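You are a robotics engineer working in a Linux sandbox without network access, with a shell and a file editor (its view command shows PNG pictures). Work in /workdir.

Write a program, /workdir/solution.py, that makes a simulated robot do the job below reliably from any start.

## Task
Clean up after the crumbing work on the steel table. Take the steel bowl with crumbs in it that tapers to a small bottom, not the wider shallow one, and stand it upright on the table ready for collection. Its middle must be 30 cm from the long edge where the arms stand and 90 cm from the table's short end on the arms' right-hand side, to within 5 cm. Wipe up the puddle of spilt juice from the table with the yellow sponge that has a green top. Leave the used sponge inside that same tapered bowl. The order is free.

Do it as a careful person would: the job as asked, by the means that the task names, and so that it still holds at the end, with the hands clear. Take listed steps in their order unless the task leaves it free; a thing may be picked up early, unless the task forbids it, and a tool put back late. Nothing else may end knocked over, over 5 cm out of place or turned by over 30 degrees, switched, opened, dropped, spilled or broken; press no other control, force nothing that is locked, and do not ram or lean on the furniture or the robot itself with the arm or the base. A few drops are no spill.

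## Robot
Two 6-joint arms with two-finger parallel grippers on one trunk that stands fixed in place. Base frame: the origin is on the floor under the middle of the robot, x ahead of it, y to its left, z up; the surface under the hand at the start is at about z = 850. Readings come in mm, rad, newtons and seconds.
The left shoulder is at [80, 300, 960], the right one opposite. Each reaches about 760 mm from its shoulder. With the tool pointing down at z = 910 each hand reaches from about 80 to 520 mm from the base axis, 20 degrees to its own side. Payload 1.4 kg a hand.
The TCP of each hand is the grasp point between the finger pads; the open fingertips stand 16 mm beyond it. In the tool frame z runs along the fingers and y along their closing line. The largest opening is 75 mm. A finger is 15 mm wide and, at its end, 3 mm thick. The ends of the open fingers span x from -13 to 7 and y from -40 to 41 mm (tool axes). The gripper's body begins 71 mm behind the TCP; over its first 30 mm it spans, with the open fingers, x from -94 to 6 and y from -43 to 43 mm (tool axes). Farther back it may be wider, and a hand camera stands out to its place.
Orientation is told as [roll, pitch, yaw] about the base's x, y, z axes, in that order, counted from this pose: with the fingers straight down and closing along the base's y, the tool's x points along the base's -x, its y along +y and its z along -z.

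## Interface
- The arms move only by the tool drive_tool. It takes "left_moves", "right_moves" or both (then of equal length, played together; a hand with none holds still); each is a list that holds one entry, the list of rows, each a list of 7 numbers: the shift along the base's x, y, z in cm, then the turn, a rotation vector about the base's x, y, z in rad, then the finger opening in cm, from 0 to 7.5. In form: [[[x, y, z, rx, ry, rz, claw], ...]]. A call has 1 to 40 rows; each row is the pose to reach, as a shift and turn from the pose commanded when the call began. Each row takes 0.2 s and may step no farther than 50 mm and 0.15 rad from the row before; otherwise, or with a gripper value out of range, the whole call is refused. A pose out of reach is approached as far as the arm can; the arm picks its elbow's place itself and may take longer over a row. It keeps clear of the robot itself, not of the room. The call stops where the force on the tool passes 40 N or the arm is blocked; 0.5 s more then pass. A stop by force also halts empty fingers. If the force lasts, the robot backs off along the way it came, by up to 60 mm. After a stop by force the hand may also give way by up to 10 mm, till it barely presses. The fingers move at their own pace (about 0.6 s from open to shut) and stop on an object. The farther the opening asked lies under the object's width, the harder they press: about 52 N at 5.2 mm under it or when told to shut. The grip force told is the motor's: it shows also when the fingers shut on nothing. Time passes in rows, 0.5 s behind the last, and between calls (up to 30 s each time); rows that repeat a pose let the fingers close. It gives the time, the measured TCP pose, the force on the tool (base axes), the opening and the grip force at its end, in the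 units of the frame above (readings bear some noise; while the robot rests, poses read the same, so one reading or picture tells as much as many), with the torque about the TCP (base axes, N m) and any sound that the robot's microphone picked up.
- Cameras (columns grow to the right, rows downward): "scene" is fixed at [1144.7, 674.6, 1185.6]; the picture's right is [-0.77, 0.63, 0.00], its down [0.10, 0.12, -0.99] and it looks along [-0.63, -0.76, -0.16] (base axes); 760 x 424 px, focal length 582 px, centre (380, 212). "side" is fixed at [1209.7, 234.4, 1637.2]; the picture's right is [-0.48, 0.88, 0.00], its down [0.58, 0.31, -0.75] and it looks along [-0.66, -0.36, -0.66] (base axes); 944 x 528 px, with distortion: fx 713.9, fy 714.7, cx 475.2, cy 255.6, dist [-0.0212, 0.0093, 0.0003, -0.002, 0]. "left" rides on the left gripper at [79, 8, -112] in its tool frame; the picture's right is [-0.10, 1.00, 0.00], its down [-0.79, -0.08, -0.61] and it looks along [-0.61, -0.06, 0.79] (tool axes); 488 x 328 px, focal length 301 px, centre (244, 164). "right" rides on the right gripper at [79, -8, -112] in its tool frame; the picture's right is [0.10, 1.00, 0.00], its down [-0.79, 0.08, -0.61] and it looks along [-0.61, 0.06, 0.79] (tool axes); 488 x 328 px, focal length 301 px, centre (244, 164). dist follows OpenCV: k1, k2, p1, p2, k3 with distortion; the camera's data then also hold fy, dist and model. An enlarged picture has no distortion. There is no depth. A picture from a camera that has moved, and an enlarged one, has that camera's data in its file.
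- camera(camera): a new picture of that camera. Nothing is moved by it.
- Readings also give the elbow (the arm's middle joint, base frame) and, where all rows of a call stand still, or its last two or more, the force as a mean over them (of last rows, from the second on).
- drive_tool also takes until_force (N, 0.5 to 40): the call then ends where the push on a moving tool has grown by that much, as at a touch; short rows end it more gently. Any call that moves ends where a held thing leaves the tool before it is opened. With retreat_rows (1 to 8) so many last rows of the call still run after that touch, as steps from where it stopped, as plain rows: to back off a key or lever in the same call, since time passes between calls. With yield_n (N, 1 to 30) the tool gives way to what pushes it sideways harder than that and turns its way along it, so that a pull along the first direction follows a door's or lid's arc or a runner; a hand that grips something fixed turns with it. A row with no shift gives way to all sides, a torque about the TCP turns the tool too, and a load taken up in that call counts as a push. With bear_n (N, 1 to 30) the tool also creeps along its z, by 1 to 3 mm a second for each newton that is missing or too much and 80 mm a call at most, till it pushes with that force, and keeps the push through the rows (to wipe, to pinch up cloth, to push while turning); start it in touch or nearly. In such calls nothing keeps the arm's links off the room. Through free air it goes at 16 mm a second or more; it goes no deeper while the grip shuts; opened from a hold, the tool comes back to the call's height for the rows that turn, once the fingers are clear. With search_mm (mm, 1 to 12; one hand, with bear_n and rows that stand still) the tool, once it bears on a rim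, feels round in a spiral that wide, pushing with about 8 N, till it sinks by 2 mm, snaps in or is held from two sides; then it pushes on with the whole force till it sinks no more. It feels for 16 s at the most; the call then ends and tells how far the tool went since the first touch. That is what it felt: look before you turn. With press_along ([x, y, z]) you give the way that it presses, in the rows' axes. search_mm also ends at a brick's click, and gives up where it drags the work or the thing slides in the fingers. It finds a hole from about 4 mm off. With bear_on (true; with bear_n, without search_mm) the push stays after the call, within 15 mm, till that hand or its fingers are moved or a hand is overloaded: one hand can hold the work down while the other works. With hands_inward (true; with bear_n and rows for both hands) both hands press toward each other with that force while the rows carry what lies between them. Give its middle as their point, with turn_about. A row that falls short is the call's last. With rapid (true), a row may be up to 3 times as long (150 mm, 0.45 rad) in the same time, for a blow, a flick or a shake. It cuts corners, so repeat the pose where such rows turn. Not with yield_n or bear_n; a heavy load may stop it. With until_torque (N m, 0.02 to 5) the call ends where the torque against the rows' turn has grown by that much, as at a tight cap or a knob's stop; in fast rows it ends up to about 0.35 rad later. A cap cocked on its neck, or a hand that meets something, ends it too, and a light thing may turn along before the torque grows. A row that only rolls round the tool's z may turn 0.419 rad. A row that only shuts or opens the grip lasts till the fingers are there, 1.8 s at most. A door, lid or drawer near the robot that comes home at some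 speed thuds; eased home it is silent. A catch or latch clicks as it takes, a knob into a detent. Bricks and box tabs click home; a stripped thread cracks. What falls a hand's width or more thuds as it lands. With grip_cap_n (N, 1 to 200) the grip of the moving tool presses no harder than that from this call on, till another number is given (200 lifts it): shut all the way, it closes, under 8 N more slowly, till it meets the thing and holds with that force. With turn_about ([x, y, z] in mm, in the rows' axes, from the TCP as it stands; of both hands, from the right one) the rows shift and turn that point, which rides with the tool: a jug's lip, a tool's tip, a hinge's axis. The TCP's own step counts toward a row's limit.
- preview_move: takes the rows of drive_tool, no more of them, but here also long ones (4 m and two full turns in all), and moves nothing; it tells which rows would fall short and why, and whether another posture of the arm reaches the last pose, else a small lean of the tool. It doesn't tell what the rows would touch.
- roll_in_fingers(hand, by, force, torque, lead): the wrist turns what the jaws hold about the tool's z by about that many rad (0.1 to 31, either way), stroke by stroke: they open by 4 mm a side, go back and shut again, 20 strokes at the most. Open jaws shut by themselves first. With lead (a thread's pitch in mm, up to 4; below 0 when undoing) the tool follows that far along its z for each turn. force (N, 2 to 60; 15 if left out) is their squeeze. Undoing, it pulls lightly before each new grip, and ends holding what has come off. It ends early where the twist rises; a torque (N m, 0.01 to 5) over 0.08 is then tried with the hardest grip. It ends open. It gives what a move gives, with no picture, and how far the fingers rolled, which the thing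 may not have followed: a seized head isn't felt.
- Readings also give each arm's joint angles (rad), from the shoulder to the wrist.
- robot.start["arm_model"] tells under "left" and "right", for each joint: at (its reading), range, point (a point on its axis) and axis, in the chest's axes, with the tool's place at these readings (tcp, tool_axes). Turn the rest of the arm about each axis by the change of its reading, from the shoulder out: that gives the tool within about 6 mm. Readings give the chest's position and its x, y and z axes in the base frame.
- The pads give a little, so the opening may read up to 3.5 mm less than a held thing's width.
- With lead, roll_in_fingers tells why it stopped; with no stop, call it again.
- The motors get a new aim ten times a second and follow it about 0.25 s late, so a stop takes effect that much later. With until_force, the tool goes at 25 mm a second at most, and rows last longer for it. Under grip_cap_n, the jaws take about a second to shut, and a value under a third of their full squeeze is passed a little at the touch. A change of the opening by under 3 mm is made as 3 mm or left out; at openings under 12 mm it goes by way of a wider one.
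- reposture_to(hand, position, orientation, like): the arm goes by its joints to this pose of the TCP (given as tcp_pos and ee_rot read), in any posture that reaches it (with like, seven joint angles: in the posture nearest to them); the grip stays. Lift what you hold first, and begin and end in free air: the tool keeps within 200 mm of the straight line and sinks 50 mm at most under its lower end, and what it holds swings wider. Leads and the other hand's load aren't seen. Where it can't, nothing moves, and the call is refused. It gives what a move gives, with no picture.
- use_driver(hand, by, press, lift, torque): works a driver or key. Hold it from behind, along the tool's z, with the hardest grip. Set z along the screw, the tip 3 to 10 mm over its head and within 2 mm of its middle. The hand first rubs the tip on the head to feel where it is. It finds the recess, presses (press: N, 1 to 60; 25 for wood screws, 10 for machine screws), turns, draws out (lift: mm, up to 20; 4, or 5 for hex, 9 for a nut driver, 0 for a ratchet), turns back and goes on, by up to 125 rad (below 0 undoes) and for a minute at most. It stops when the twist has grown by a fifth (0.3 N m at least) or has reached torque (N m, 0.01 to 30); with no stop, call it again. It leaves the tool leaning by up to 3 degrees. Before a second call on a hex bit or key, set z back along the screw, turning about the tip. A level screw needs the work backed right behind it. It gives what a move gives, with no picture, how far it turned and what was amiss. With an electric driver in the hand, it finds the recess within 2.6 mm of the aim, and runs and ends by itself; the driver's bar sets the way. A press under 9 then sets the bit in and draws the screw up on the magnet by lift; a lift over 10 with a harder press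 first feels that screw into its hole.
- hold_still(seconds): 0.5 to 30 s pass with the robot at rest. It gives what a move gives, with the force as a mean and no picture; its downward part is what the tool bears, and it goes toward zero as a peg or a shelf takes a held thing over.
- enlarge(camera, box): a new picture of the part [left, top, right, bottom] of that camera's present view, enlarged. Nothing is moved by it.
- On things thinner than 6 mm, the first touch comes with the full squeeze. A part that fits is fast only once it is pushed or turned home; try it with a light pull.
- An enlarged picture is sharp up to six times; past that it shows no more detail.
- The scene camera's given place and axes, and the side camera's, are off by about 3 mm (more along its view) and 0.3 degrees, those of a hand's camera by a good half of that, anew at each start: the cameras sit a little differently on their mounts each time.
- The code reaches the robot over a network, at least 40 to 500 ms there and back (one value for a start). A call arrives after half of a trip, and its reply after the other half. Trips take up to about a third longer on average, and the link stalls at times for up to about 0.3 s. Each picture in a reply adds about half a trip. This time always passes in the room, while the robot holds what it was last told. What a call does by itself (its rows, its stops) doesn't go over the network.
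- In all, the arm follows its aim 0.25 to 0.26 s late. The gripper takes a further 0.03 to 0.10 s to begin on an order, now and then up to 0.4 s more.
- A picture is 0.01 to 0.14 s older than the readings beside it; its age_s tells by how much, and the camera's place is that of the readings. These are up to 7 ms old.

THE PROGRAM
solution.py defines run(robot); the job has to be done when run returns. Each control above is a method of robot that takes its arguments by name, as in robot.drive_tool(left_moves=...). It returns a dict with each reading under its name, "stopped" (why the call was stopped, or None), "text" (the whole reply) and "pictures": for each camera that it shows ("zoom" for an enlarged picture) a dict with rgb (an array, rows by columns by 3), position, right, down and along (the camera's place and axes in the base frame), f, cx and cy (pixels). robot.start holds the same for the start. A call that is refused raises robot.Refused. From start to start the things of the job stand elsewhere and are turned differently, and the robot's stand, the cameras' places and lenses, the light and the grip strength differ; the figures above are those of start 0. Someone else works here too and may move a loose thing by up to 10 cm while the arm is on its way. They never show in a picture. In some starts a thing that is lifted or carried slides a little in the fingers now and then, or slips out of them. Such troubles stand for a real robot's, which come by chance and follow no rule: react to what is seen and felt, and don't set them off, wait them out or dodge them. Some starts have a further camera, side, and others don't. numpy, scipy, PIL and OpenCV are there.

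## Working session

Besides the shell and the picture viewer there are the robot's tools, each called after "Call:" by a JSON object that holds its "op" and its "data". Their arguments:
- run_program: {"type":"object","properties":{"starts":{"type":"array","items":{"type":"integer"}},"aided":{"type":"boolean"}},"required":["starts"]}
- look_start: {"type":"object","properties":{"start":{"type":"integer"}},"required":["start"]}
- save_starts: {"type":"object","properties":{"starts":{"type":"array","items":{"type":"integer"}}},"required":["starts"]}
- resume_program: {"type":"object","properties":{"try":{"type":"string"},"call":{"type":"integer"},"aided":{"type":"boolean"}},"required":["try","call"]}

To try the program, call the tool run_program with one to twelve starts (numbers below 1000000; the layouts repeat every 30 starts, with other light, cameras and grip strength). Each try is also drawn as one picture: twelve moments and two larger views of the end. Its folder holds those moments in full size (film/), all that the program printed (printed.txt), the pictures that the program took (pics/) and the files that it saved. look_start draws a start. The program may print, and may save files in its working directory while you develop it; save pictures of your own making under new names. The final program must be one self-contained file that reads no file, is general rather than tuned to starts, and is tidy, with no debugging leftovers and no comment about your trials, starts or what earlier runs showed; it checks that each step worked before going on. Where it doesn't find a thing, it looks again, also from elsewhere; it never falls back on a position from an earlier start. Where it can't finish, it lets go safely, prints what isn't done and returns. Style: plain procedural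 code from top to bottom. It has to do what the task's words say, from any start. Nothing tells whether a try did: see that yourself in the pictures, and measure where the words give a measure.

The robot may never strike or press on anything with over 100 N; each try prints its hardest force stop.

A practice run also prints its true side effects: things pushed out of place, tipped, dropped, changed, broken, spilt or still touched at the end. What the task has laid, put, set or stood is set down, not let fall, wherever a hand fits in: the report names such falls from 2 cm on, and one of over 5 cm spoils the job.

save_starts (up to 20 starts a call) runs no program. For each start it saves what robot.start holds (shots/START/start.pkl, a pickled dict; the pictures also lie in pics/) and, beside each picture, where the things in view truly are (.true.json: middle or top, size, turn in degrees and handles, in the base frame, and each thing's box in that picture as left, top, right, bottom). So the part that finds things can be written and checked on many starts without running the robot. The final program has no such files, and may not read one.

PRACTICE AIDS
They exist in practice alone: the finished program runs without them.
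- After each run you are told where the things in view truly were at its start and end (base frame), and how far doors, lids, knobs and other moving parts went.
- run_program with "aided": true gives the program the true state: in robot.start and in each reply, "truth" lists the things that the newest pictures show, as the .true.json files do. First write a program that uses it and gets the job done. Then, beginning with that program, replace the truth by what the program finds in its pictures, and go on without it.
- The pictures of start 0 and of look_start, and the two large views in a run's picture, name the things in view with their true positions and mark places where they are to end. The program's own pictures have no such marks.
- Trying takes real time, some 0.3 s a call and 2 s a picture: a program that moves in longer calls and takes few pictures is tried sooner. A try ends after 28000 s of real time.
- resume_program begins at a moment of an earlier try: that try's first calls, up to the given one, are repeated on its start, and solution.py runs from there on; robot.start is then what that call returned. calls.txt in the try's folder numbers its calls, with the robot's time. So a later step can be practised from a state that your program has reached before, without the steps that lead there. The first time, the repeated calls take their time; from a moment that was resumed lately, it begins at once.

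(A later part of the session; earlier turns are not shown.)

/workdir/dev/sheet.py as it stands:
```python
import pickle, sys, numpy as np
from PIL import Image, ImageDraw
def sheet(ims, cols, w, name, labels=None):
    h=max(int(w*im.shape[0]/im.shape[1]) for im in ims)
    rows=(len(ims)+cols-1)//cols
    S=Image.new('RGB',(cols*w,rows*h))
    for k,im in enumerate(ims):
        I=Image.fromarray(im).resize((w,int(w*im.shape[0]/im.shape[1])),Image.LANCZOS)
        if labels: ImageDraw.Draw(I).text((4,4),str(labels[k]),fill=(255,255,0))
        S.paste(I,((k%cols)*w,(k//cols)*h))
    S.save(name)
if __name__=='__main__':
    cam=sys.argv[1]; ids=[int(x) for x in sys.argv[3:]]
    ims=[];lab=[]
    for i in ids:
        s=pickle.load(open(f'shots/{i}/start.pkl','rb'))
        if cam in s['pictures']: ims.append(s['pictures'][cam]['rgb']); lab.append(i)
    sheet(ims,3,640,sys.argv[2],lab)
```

View /workdir/view/a.png

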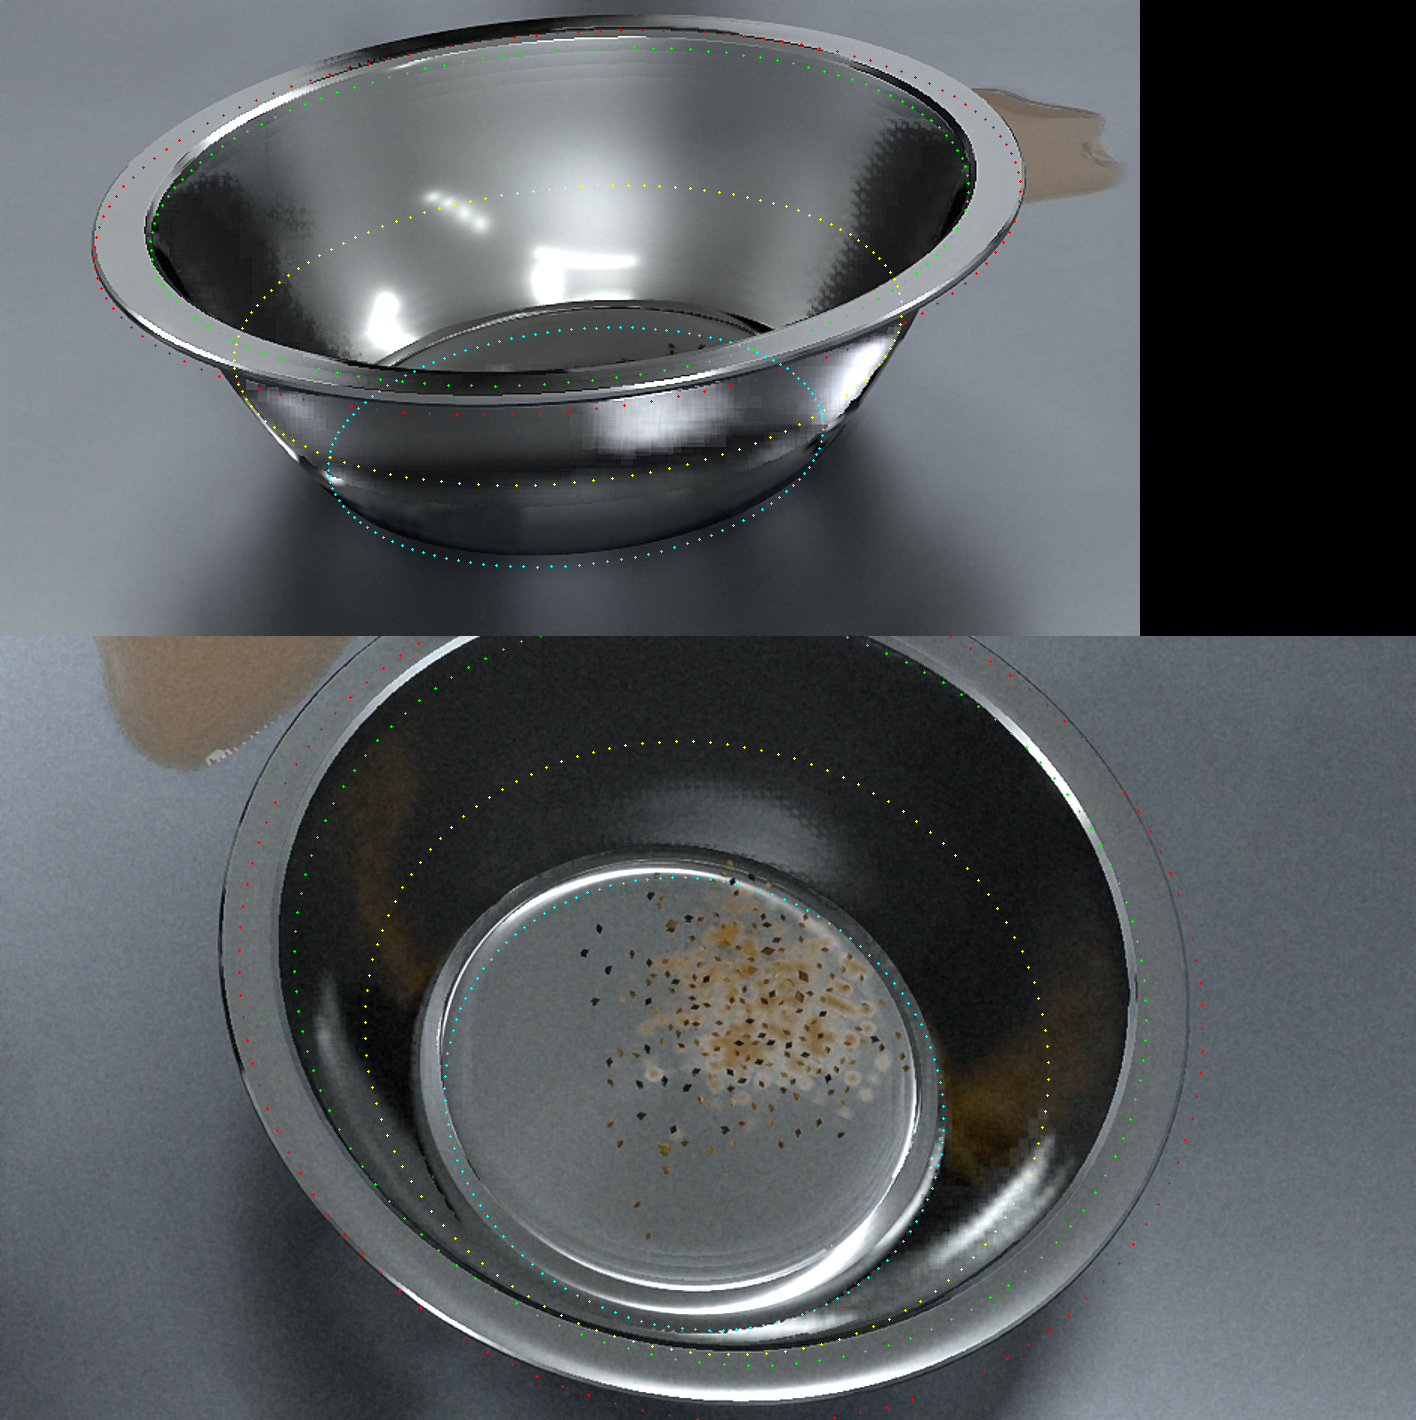

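```bash
cd /workdir; cat > dev/lib.py <<'E'
import numpy as np, pickle, cv2
from scipy.spatial.transform import Rotation as Rot
DOWN=np.diag([-1.,1,-1])
BASE={'left':np.array([60.,300]),'right':np.array([60.,-300])}
def tool(yaw,tilt,roll=0,side=0):
    return Rot.from_euler('ZYX',[yaw,-tilt,side]).as_matrix()@DOWN@Rot.from_euler('z',roll).as_matrix()
def proj(p,X):
    d=np.array(X,float)-p['position']; z=d@p['along']
    x=(d@p['right'])/z; y=(d@p['down'])/z
    if 'dist' in p:
        k1,k2,p1,p2,k3=p['dist']; r=x*x+y*y; g=1+r*(k1+r*(k2+r*k3))
        x,y=x*g+2*p1*x*y+p2*(r+2*x*x), y*g+p1*(r+2*y*y)+2*p2*x*y
    return np.stack([p['cx']+p['f']*x,p['cy']+p.get('fy',p['f'])*y],-1)
def ik(hand,p,R):
    W=p-R@np.array([44.5,0,166.5]); d=W[:2]-BASE[hand]; az=np.arctan2(d[1],d[0])
    A=Rot.from_euler('z',-az).as_matrix()@R
    z=A[:,2]; side=np.arcsin(np.clip(z[1],-1,1)); phi=np.arctan2(z[0],-z[2])
    B=tool(0,phi,0,side).T@A; roll=np.arctan2(B[1,0],B[0,0])
    r=np.hypot(*d)-20-73.7*np.sin(phi); h=W[2]-960+73.7*np.cos(phi)
    L=np.hypot(r,h); a,b=264.,252.2
    if L>a+b: return None,L
    up=np.arctan2(h,r)+np.arccos((a*a+L*L-b*b)/(2*a*L)); fore=np.arctan2(h,r)-np.arccos((b*b+L*L-a*a)/(2*b*L))
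    q2=np.pi/2-up; q4=up-fore+0.2402; q5=np.pi-q2-q4-phi
    return np.array([az,q2,q4,q5,side,roll]),L
class Bot:
    def __init__(s,robot):
        s.r=robot; s.s=dict(robot.start); s.log=[('start',robot.start)]; s.truth=robot.start.get('truth'); s.claw={'left':75,'right':75}
    def pose(s,h):
        return np.array(s.s[h+'_tcp_pos']),Rot.from_euler('xyz',s.s[h+'_ee_rot']).as_matrix()@DOWN
    def T(s,name):
        return [t for t in s.truth if t['name'].startswith(name)][0]
    def upd(s,r):
        s.s.update(r)
        if r.get('truth'): s.truth=r['truth']
        return r
    def path(s,h,pts,claw=None,step=30,turn=0.1,hold=0,tag='',**kw):
        if claw is not None: s.claw[h]=claw
        p0,R0=s.pose(h); p,R=p0,R0; rows=[]
        for P,Q in pts:
            w=Rot.from_matrix(Q@R.T).as_rotvec(); n=int(max(1,np.ceil(np.linalg.norm(P-p)/step),np.ceil(np.linalg.norm(w)/turn)))
            for k in range(1,n+1):
                Rk=Rot.from_rotvec(w*k/n).as_matrix()@R
                rows.append([*((p+(P-p)*k/n-p0)/10),*Rot.from_matrix(Rk@R0.T).as_rotvec(),s.claw[h]/10])
            p,R=P,Q
        rows+=[rows[-1]]*hold
        r=s.upd(s.r.drive_tool(**{h+'_moves':[[[float(x) for x in row] for row in rows]]},**kw))
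        pp,RR=s.pose(h)
        print(tag,h,'t',r['time'],'pos',pp,'err',np.round(pp-p,1),np.round(np.degrees(Rot.from_matrix(RR@R.T).as_rotvec()),1),'F',r[h+'_contact_force'],'w',r[h+'_width'],r[h+'_gripper_force'],r['stopped'],[l for l in r['text'].split('\n') if not l.startswith(('left_','right_','chest','time')) and 'joints allow' not in l])
        return r
    def go(s,h,P,Q,fix=0,**kw):
        r=s.path(h,[(np.array(P,float),Q)],**kw)
        for _ in range(fix): r=s.path(h,[(np.array(P,float),Q)],tag='  fix')
        return r
    def grip(s,h,claw,n=4,**kw):
        return s.go(h,*s.pose(h),claw=claw,hold=n,tag='grip',**kw)
    def pic(s,c,tag=''):
        r=s.upd(s.r.camera(camera=c)); s.log.append((tag,dict(s.s,pictures=r['pictures']))); return r['pictures'][c]
    def zoom(s,c,X,mm,tag=''):
        p=s.r.start['pictures'][c]; u,v=proj(p,X); w=mm*p['f']/((np.array(X)-p['position'])@p['along']); H,W=p['rgb'].shape[:2]
        r=s.upd(s.r.enlarge(camera=c,box=[int(max(0,u-w)),int(max(0,v-w*.56)),int(min(W,u+w)),int(min(H,v+w*.56))])); s.log.append((tag,dict(s.s,pictures=r['pictures']))); return r['pictures']['zoom']
    def save(s):
        pickle.dump(s.log,open('log.pkl','wb'))
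E
cat > solution.py <<'E'
import sys; sys.path.insert(0,'/workdir/dev')
from lib import *
def run(robot):
    b=Bot(robot)
    try: job(b)
    finally: b.save()
def job(b):
    h='right'
    for k in ('left','right'):
        p,R=b.pose(k); b.go(k,p+[-20,0,100],tool(0,0),tag='up')
    c=np.array(b.T('tapered')['centre']); d=c[:2]-BASE[h]; az=np.arctan2(d[1],d[0]); u=np.array([np.cos(az),np.sin(az),0])
    b.go(h,c-u*260+[0,0,130],tool(az,0.25),tag='view'); b.pic(h,'view'); print(ik(h,*b.pose(h)),b.s['right_joint angles'])
    b.go(h,c-u*200+[0,0,160],tool(az,0.45),tag='view'); b.pic(h,'view'); print(ik(h,*b.pose(h)),b.s['right_joint angles'])
    th=np.radians(48)
    for roll in (-1,1):
        R=tool(az,th,roll*np.pi/2); G=np.array([c[0],c[1],901])-87*u
        b.go(h,G-R[:,2]*120,R,tag='pre'); b.pic(h,'pre'); print(ik(h,*b.pose(h)),b.s['right_joint angles'])
        if roll<0: b.go(h,G-R[:,2]*120,tool(az,th,0))
    b.go(h,G-R[:,2]*50,R,claw=50,fix=1,tag='pre'); b.pic(h,'pre')
    c=np.array(b.T('tapered')['centre']); print(c); G=np.array([c[0],c[1],901])-87*u
    b.go(h,G,R,step=12,fix=1,tag='in'); b.pic(h,'in'); b.zoom('scene',G,150); b.zoom('side',G,150)
    b.grip(h,0); b.pic(h,'shut'); b.zoom('scene',G,150); print(b.T('tapered'))
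    b.go(h,G+[0,0,25],R,step=8,tag='lift'); b.pic(h,'lift'); b.zoom('scene',G,150); print(b.T('tapered'))
    t=b.T('steel table')['top']; goal=np.array([t[0]-300,t[1]+50,0])
    d=goal[:2]-BASE[h]; az2=np.arctan2(d[1],d[0]); u2=np.array([np.cos(az2),np.sin(az2),0])
    G2=np.array([goal[0],goal[1],901])-87*u2; R2=tool(az2,th,np.pi/2)
    print(ik(h,G2+[0,0,25],R2))
    b.go(h,G2+[0,0,25],R2,step=20,tag='carry'); b.pic(h,'carry'); b.zoom('scene',G2,150); print(b.T('tapered'))
    b.go(h,G2+[0,0,-8],R2,step=5,tag='down',until_force=6); b.pic(h,'down'); print(b.T('tapered'))
    b.grip(h,50); b.pic(h,'open'); print(b.T('tapered'))
    p,R=b.pose(h)
    b.go(h,p-R[:,2]*80,R,step=15,tag='out'); b.pic(h,'out'); print(b.T('tapered'))
    b.pic('scene')
E
```

```text
(no output)
```

Call:
{"op": "run_program", "data": {"starts": [1], "aided": true}}

```text
start 1: the program ran to its end; ended at 51 s after 35 calls; force stops 0; side effects: sponge was laid on the spill, not wiped over it; picture: runs/003_start1/film.png
truly, at the start (base frame, mm): tapered steel bowl middle [684.0, -226.0, 880.0], turned -3.0 degrees; steel table top [930.0, 50.0, 850.0], turned -90.0 degrees; sponge middle [421.0, 57.0, 866.0]; large shallow steel bowl middle [641.0, -630.0, 875.0], turned -90.0 degrees; wiping rag middle [400.0, -720.0, 855.0], its own corners [[365.0, -792.0, 852.0], [336.0, -774.0, 851.0], [331.0, -749.0, 860.0], [409.0, -797.0, 851.0]], 30% lying open
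truly, at the end (base frame, mm): tapered steel bowl middle [637.0, 91.0, 880.0], turned 21.0 degrees; steel table top [930.0, 50.0, 850.0], turned -90.0 degrees; sponge middle [421.0, 57.0, 866.0]
 [ 509.5 -247.7  976.4] err [ 0.5 -1.  -4.9] [0.1 0.3 0.2] F [0.4, 1.1, -1.5] w 75.1 0.0 None []
(array([-0.02155677,  0.07975417,  2.07514305,  0.15902364,  0.1079182 ,
        1.47620513]), np.float64(313.90166070433037)) [-0.021, 0.08, 0.0, 2.073, 0.161, 1.463, 1.477]
pre right t 23.2 pos [ 557.1 -242.2  939.5] err [-3.6 -1.6  5. ] [ 0.4 -0.3 -0.2] F [1.3, -1.9, 0.4] w 50.0 0.1 None []
  fix right t 24.4 pos [ 560.2 -240.8  933.4] err [-0.5 -0.2 -1.1] [ 0.2  0.1 -0.1] F [-7.4, -2.3, -1.3] w 50.0 0.1 None []
[ 684. -226.  880.]
in right t 26.9 pos [ 599.1 -236.   900.8] err [ 1.5  0.2 -0.2] [-0.1 -0.   0.1] F [-5.9, -0.1, 1.2] w 50.0 0.1 None []
  fix right t 28.0 pos [ 599.1 -236.   901.1] err [1.5 0.2 0.1] [-0.1 -0.   0.1] F [-0.5, -0.3, 0.7] w 50.0 0.0 None []
grip right t 32.2 pos [ 599.4 -237.   901.1] err [ 0.3 -1.   0. ] [-0.2 -0.  -0.3] F [1.2, -1.0, 1.7] w 10.5 56.5 None []
{'name': 'tapered steel bowl', 'centre': [685.0, -232.0, 889.0], 'size': [208.0, 208.0, 61.0], 'yaw': -8.0, 'tilt': 9, 'foot_top_z': [837.0, 941.0]}
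lift right t 35.4 pos [ 591.  -236.3  904.1] err [ -6.6  -0.1 -21.9] [-0.4  2.8 -0.2] F [0.6, -0.8, -4.0] w 10.5 56.0 None []
{'name': 'tapered steel bowl', 'centre': [675.0, -232.0, 887.0], 'size': [208.0, 208.0, 61.0], 'yaw': -8.0, 'tilt': 7, 'foot_top_z': [841.0, 934.0]}
(array([0.52052108, 0.70843823, 1.39885338, 0.19862256, 0.06786719,
       1.50955617]), np.float64(432.02069656764235))
carry right t 40.6 pos [559.4  45.1 929.5] err [ 0.6 -4.9  3.5] [-0.1  0.4 -0.6] F [-9.4, -6.1, -1.9] w 10.5 55.9 None []
{'name': 'tapered steel bowl', 'centre': [634.0, 84.0, 916.0], 'size': [208.0, 208.0, 61.0], 'yaw': 20.0, 'tilt': 8, 'foot_top_z': [865.0, 967.0]}
down right t 44.4 pos [561.5  50.1 901.7] err [2.7 0.1 8.7] [ 0.2 -0.6  0.2] F [-3.8, -3.1, 2.0] w 10.5 56.5 None []
{'name': 'tapered steel bowl', 'centre': [636.0, 89.0, 889.0], 'size': [208.0, 208.0, 61.0], 'yaw': 21.0, 'tilt': 9, 'foot_top_z': [837.0, 942.0]}
grip right t 47.2 pos [565.3  52.4 906.9] err [3.8 2.3 5.2] [ 0.8 -1.4 -0.1] F [-2.1, -1.1, 0.3] w 50.5 0.1 None []
{'name': 'tapered steel bowl', 'centre': [637.0, 91.0, 880.0], 'size': [208.0, 208.0, 61.0], 'yaw': 21.0, 'tilt': 0, 'foot_top_z': [850.0, 911.0]}
out right t 49.9 pos [518.4  23.5 958.7] err [3.5 6.3 0.6] [ 1.1 -0.8  0.3] F [6.4, 4.6, -0.4] w 50.5 0.0 None []
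{'name': 'tapered steel bowl', 'centre': [637.0, 91.0, 880.0], 'size': [208.0, 208.0, 61.0], 'yaw': 21.0, 'tilt': 0, 'foot_top_z': [850.0, 911.0]}
```

```bash
cd /workdir; head -22 runs/003_start1/printed.txt; cat > dev/pics.py <<'E'
import sys,glob,os; sys.path.insert(0,'/workdir/dev')
from sheet import sheet
from PIL import Image; import numpy as np
d=sys.argv[1]; cols=int(sys.argv[2]); w=int(sys.argv[3]); pats=sys.argv[4:] or ['']
f=sorted(x for x in glob.glob(d+'/pics/*.png') if any(p in os.path.basename(x) for p in pats) and not os.path.basename(x).startswith('000'))
g=float(os.environ.get('G',1.4))
sheet([np.clip(np.array(Image.open(x).convert('RGB'))*g,0,255).astype(np.uint8) for x in f],cols,w,'/workdir/view/a.png',[os.path.basename(x) for x in f])
E
python3 dev/pics.py runs/003_start1 4 480
```

```text
up left t 1.6 pos [375.2 302.3 979.2] err [-1.6  1.3 -6.4] [-0.2  0.8  0.3] F [-2.6, -0.5, -3.3] w 75.1 0.1 None []
up right t 3.4 pos [ 377.4 -300.7  980.3] err [-1.  -0.1 -3.9] [ 0.2  0.8 -0. ] F [-3.9, 0.4, -3.6] w 75.1 0.1 None []
view right t 4.9 pos [ 425.8 -257.9 1008.1] err [-0.  -1.3 -1.9] [-0.2  0.3 -0.1] F [7.6, 0.1, 1.6] w 75.1 0.0 None []
(array([ 0.11550245,  0.32648342,  1.3176779 ,  1.2534287 , -0.00163821,
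       -0.00145319]), np.float64(443.1249062132775)) [0.115, 0.323, 0.0, 1.321, 1.251, 1.573, 0.0]
view right t 7.0 pos [ 483.6 -249.  1045.9] err [-1.8  0.6  5.9] [ 0.  -1.   0.2] F [-7.7, -0.7, -4.6] w 75.1 0.1 None []
(array([ 0.12047375,  0.3770279 ,  1.13248261,  1.16407989, -0.0013115 ,
       -0.00136214]), np.float64(465.70155593647064)) [0.12, 0.375, 0.0, 1.136, 1.162, 1.573, -0.002]
pre right t 12.0 pos [ 512.1 -244.6  977.3] err [ 3.1  2.1 -4. ] [-0.1  0.7 -0.4] F [3.8, 1.7, 1.2] w 75.1 0.1 None []
(array([ 0.25837056,  0.09304161,  2.0502711 ,  0.17869931, -0.10792069,
       -1.47054518]), np.float64(318.96988902596405)) [0.257, 0.091, 0.0, 2.053, 0.178, 1.679, -1.471]
 right t 16.8 pos [ 507.7 -246.6  986. ] err [-1.3  0.1  4.7] [-1.1 -0.8 -0.4] F [-1.1, 1.1, 0.1] w 75.1 0.2 None []
pre right t 20.9 pos [ 509.5 -247.7  976.4] err [ 0.5 -1.  -4.9] [0.1 0.3 0.2] F [0.4, 1.1, -1.5] w 75.1 0.0 None []
(array([-0.02155677,  0.07975417,  2.07514305,  0.15902364,  0.1079182 ,
        1.47620513]), np.float64(313.90166070433037)) [-0.021, 0.08, 0.0, 2.073, 0.161, 1.463, 1.477]
pre right t 23.2 pos [ 557.1 -242.2  939.5] err [-3.6 -1.6  5. ] [ 0.4 -0.3 -0.2] F [1.3, -1.9, 0.4] w 50.0 0.1 None []
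  fix right t 24.4 pos [ 560.2 -240.8  933.4] err [-0.5 -0.2 -1.1] [ 0.2  0.1 -0.1] F [-7.4, -2.3, -1.3] w 50.0 0.1 None []
[ 684. -226.  880.]
in right t 26.9 pos [ 599.1 -236.   900.8] err [ 1.5  0.2 -0.2] [-0.1 -0.   0.1] F [-5.9, -0.1, 1.2] w 50.0 0.1 None []
  fix right t 28.0 pos [ 599.1 -236.   901.1] err [1.5 0.2 0.1] [-0.1 -0.   0.1] F [-0.5, -0.3, 0.7] w 50.0 0.0 None []
grip right t 32.2 pos [ 599.4 -237.   901.1] err [ 0.3 -1.   0. ] [-0.2 -0.  -0.3] F [1.2, -1.0, 1.7] w 10.5 56.5 None []
{'name': 'tapered steel bowl', 'centre': [685.0, -232.0, 889.0], 'size': [208.0, 208.0, 61.0], 'yaw': -8.0, 'tilt': 9, 'foot_top_z': [837.0, 941.0]}
```

View /workdir/view/a.png

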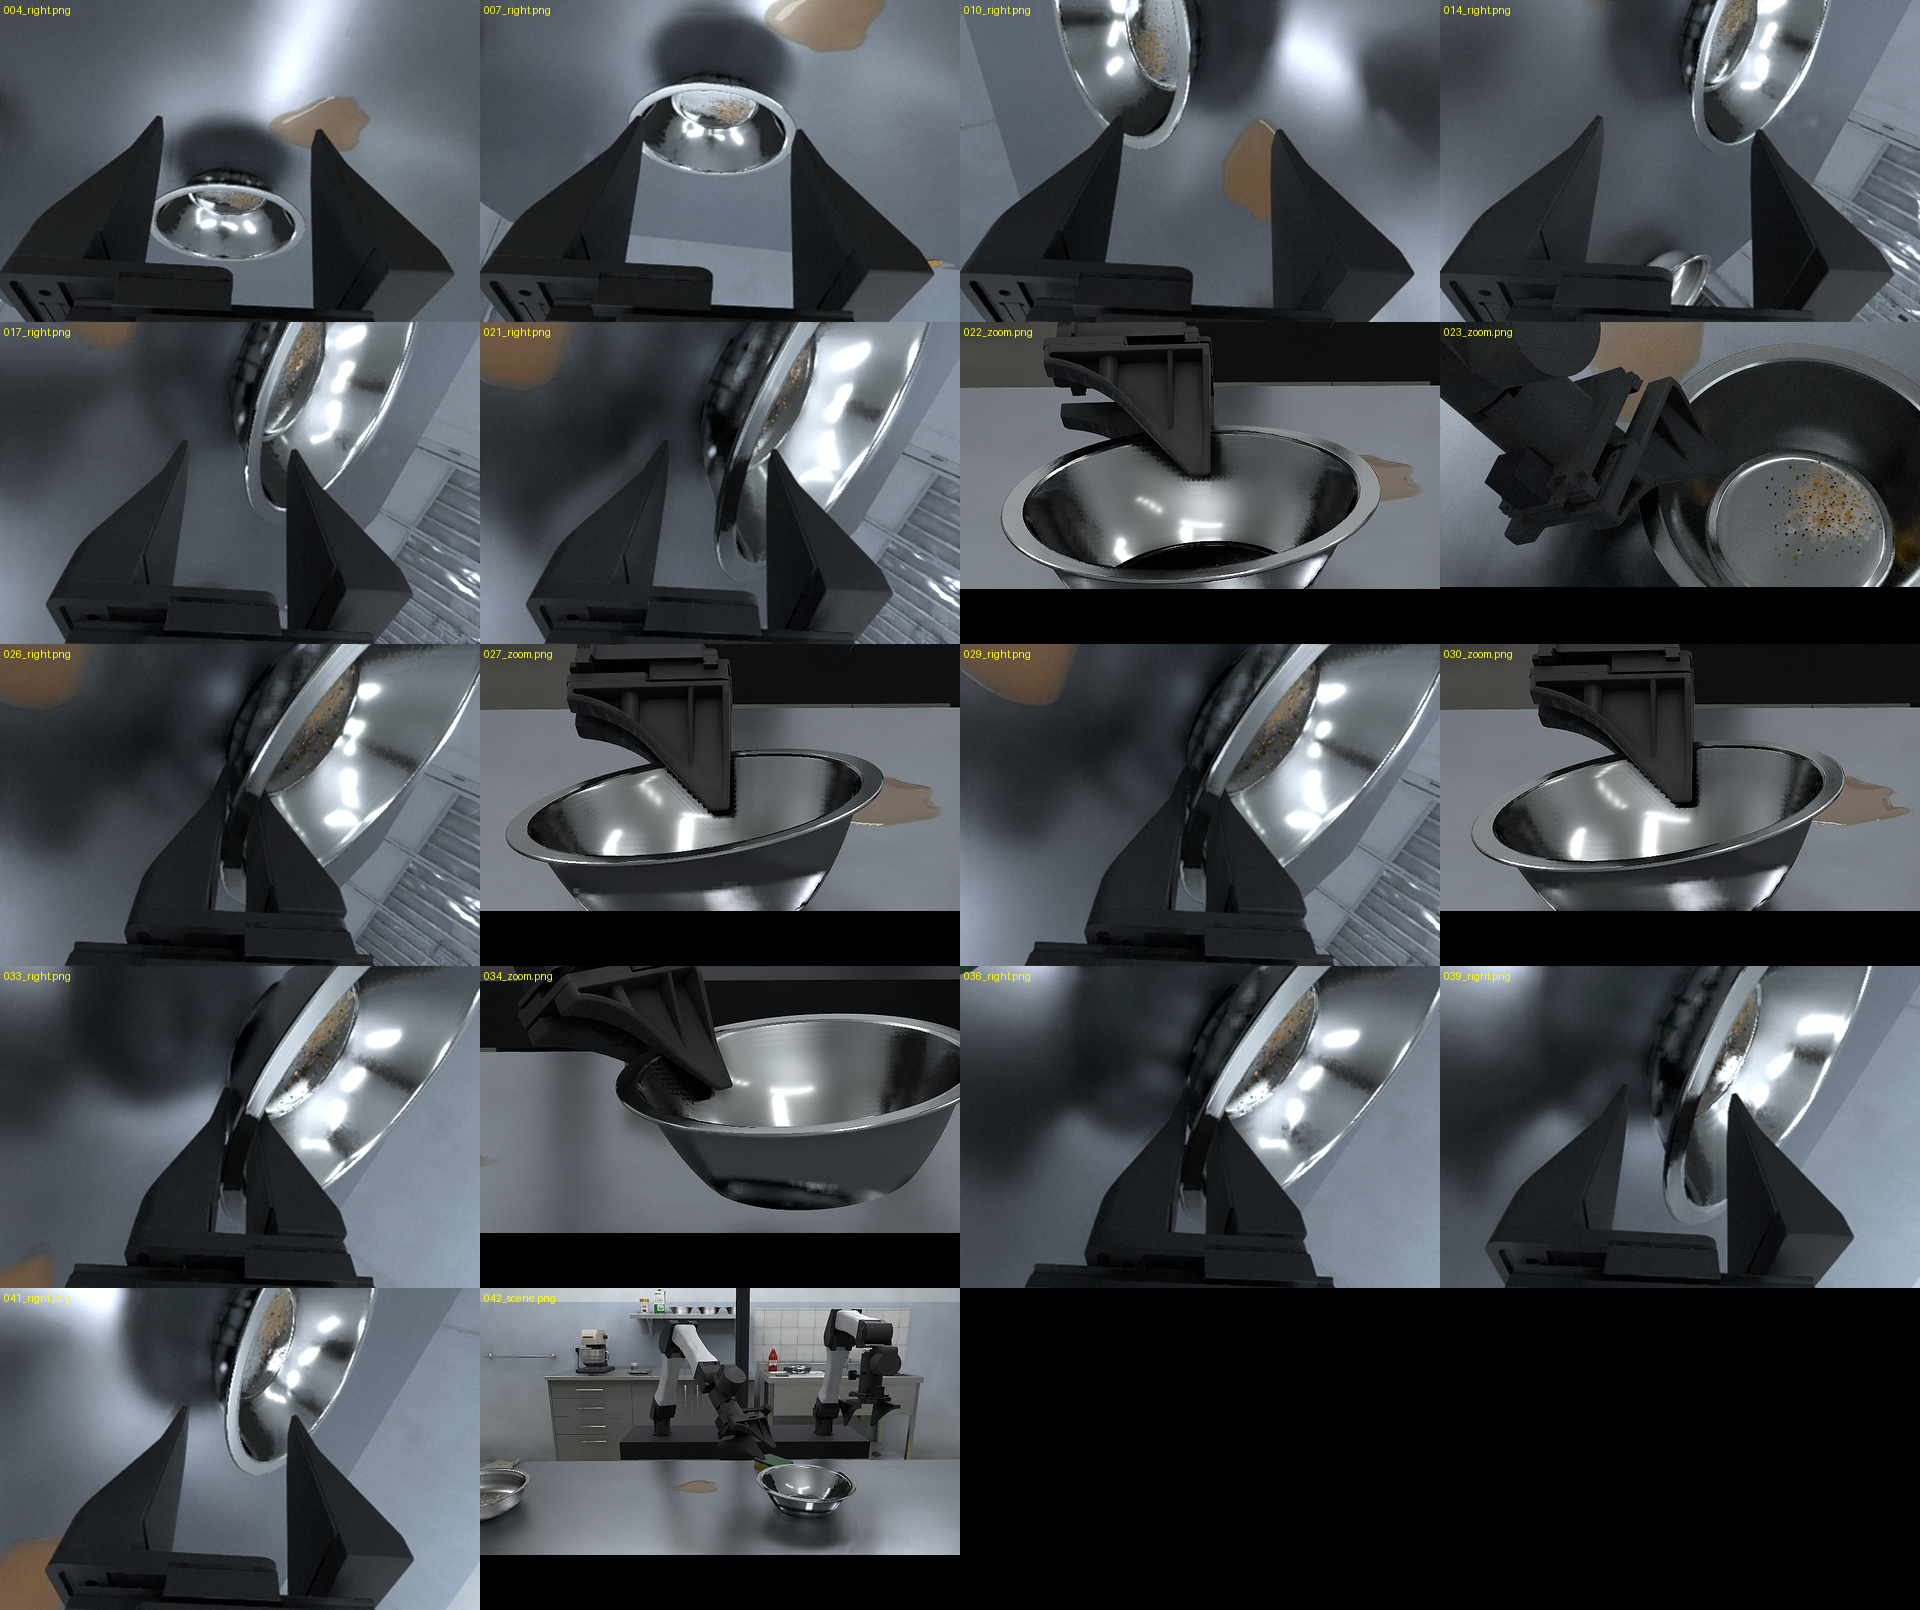

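```bash
cd /workdir; cat > dev/ov.py <<'E'
import sys; sys.path.insert(0,'dev')
from lib import *
from sheet import sheet
L=pickle.load(open(sys.argv[1]+'/log.pkl','rb'))
ims=[];lab=[]
for tag,s in L:
    for c,p in s['pictures'].items():
        if c not in('left','right'): continue
        T={t['name']:t for t in s['truth']}
        im=np.clip(cv2.resize(p['rgb'],None,fx=2,fy=2)*1.4,0,255).astype(np.uint8)
        pts=[]
        a=np.linspace(0,2*np.pi,160)
        if 'tapered steel bowl' in T:
            t=T['tapered steel bowl']
            if t['tilt']>0: continue
            for r in (104,92): pts+=list(np.stack([t['centre'][0]+r*np.cos(a),t['centre'][1]+r*np.sin(a),911+0*a],-1))
        if 'steel table' in T:
            t=T['steel table']['top']
            for y in range(-900,900,5): pts+=[[t[0]-600,y,850],[t[0]+600,y,850]]
        pts=np.array(pts); pts=pts[(pts-p['position'])@p['along']>10]
        for u,v in proj(p,pts)*2:
            if abs(u)<5000 and abs(v)<5000: cv2.circle(im,(int(u),int(v)),1,(255,0,0),-1)
        ims.append(im);lab.append(tag+' '+c)
sheet(ims,3,640,'view/a.png',lab)
E
python3 dev/ov.py runs/003_start1
```

```text
(no output)
```

View /workdir/view/a.png

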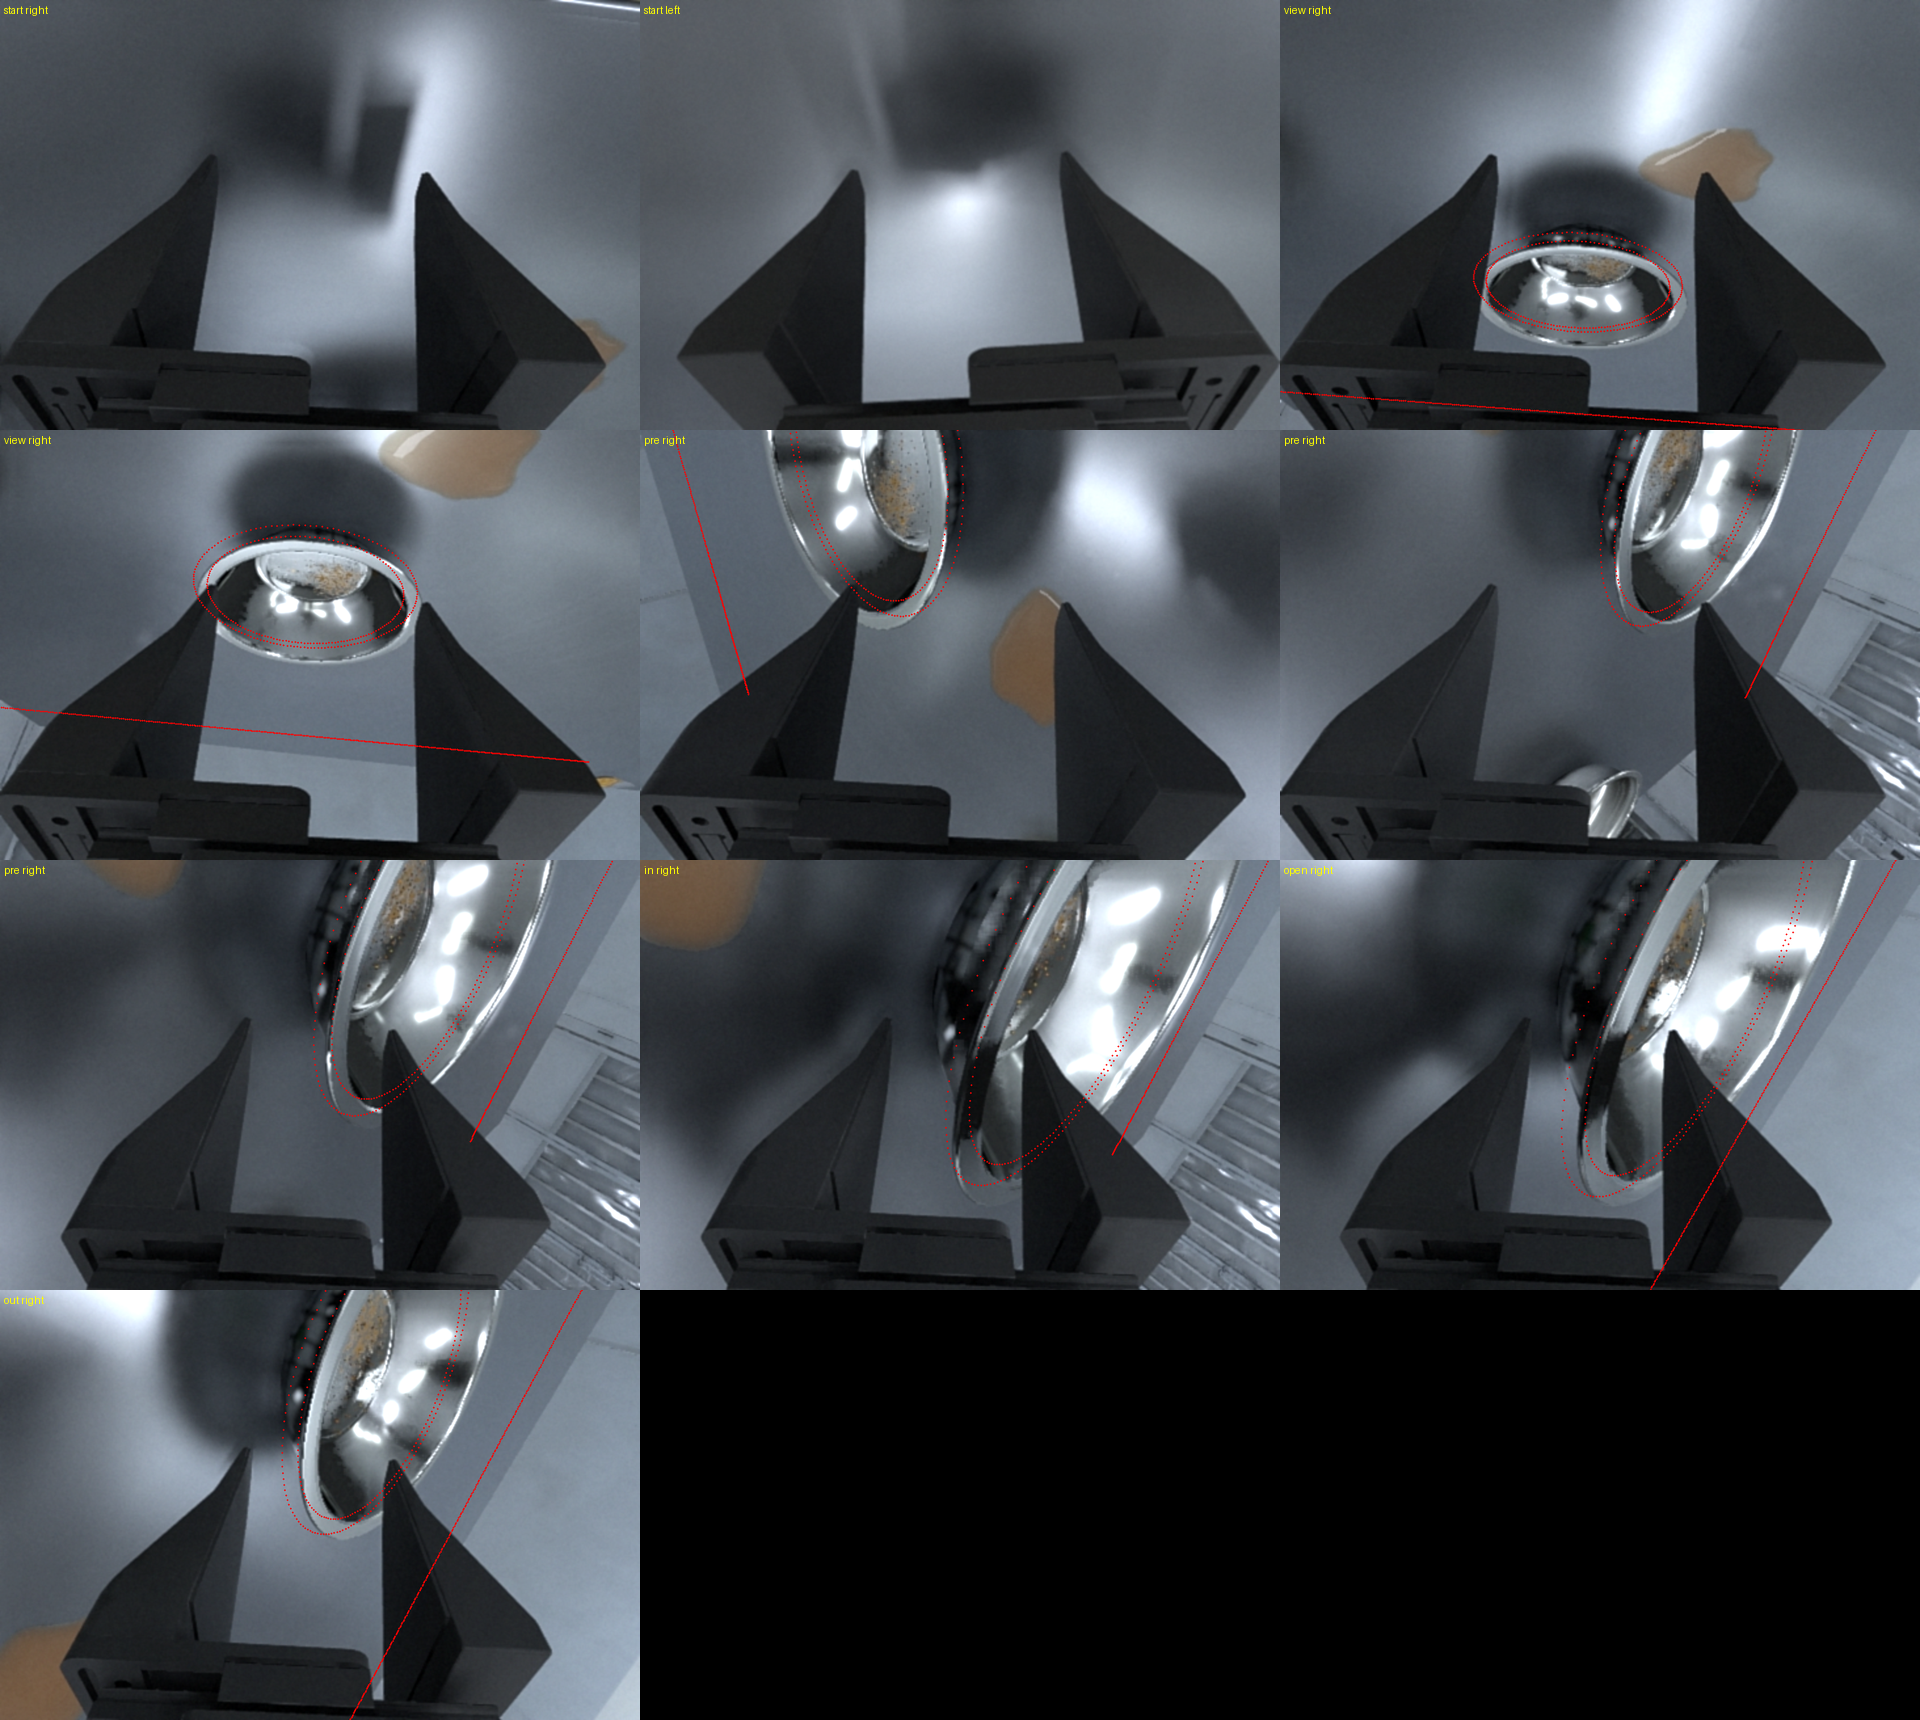

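```bash
cd /workdir; cat >> dev/lib.py <<'E'
def ortho(p,x0,x1,y0,y1,z,res=1.0):
    X,Y=np.meshgrid(np.arange(x1,x0,-res),np.arange(y1,y0,-res),indexing='ij')
    P=np.stack([X,Y,0*X+z],-1); uv=proj(p,P).astype(np.float32)
    uv[(P-p['position'])@p['along']<10]=-10
    return cv2.remap(p['rgb'],uv[...,0]-.5,uv[...,1]-.5,cv2.INTER_LINEAR)
E
python3 - <<'E'
import sys; sys.path.insert(0,'dev')
from lib import *
L=pickle.load(open('runs/003_start1/log.pkl','rb'))
ims=[ortho(L[-1][1]['pictures']['scene'],300,800,-400,200,850),ortho(L[0][1]['pictures']['side'],300,800,-400,200,850),ortho(L[1][1]['pictures']['right'],300,800,-400,200,850)]
ims=[np.clip(i*1.4,0,255).astype(np.uint8) for i in ims]
for im in ims:
    for x in range(300,801,100): cv2.line(im,(0,800-x),(600,800-x),(0,255,0),1); cv2.putText(im,str(x),(2,800-x-2),0,.4,(0,255,0))
    for y in range(-400,201,100): cv2.line(im,(200-y,0),(200-y,500),(0,255,0),1); cv2.putText(im,str(y),(200-y+2,12),0,.4,(0,255,0))
cv2.imwrite('view/a.png',np.hstack(ims)[...,::-1])
E
```

```text
(no output)
```

View /workdir/view/a.png

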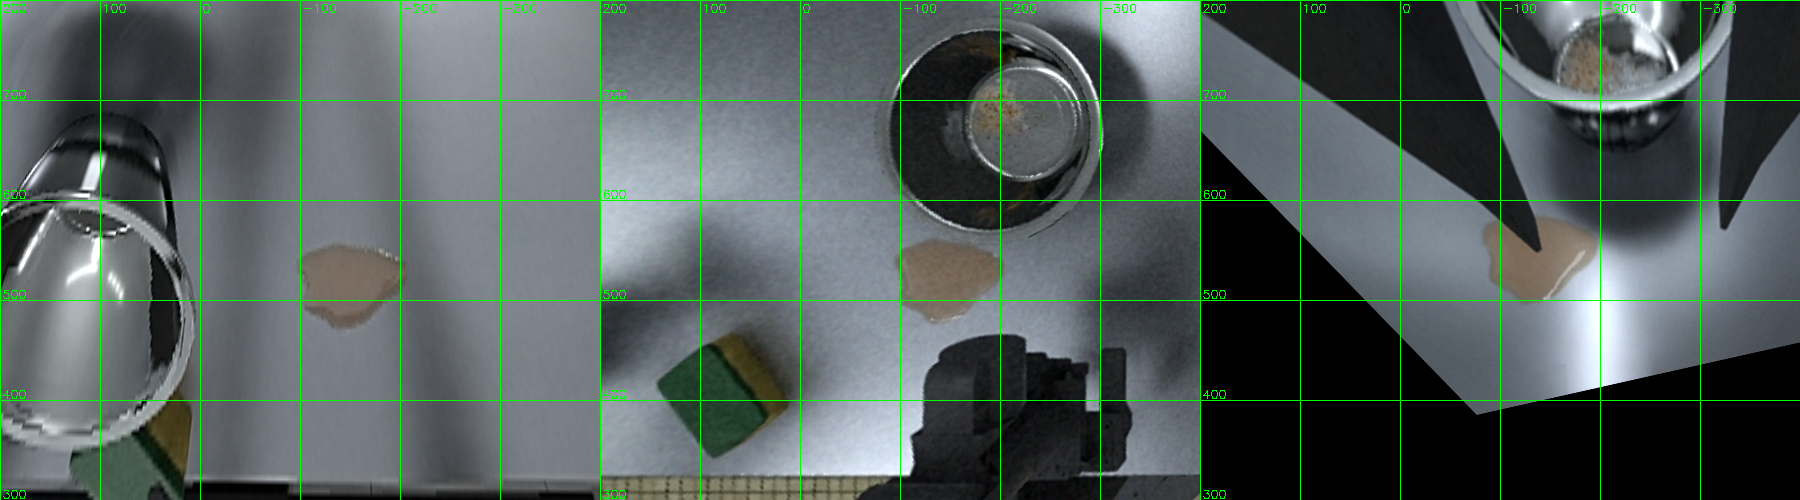

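```bash
cd /workdir; cat > solution.py <<'E'
import sys; sys.path.insert(0,'/workdir/dev')
from lib import *
def run(robot):
    b=Bot(robot)
    robot.start['pictures']=pickle.load(open('/workdir/runs/003_start1/log.pkl','rb'))[0][1]['pictures']
    if 'right_tcp_pos' not in b.s: b.upd(robot.hold_still(seconds=0.5))
    try: job(b)
    finally: b.save()
def job(b):
    h='right'; b.claw[h]=75
    s=b.T('sponge'); c=np.array(s['centre']); yaw=np.radians(37.8); th=np.radians(35)
    R=tool(yaw,th); u=np.array([np.cos(yaw),np.sin(yaw),0])
    G=np.array([c[0],c[1],876])-8*u
    b.go(h,G+[0,0,90]-70*u,tool(yaw,0.25),turn=0.14,tag='view'); b.pic(h,'view')
    b.go(h,G+[0,0,60]-30*u,R,fix=1,tag='pre'); b.pic(h,'pre')
    b.go(h,G,R,step=12,fix=1,tag='in'); b.pic(h,'in'); b.zoom('side',G,110)
    b.grip(h,45); b.pic(h,'shut'); b.zoom('side',G,110); print(b.T('sponge'))
    b.go(h,G+[0,0,40],R,step=10,tag='lift'); b.pic(h,'lift'); b.zoom('side',G,110); print(b.T('sponge'))
    P=np.array([520.,-148,876]); az=np.arctan2(152,460); R=tool(az,th); u=np.array([np.cos(az),np.sin(az),0]); v=np.array([-u[1],u[0],0])
    A=P-8*u+v*90
    b.go(h,A+[0,0,30],R,tag='over'); b.pic(h,'over')
    b.go(h,A+[0,0,4],R,step=8,tag='low'); b.zoom('scene',P,170); print(b.T('sponge'))
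    b.go(h,*b.pose(h),hold=8,tag='bear',bear_n=4,press_along=[0,0,-1]); b.zoom('scene',P,170); print(b.T('sponge'))
    A=b.pose(h)[0]
    b.go(h,A-v*180,R,step=10,tag='wipe',bear_n=4,press_along=[0,0,-1]); b.zoom('scene',P,170); b.pic(h,'wiped'); print(b.T('sponge'))
    p,_=b.pose(h)
    b.go(h,p+[0,0,60],R,step=12,tag='up'); b.zoom('scene',P,170); b.zoom('side',P,170); print(b.T('sponge'))
E
```

```text
(no output)
```

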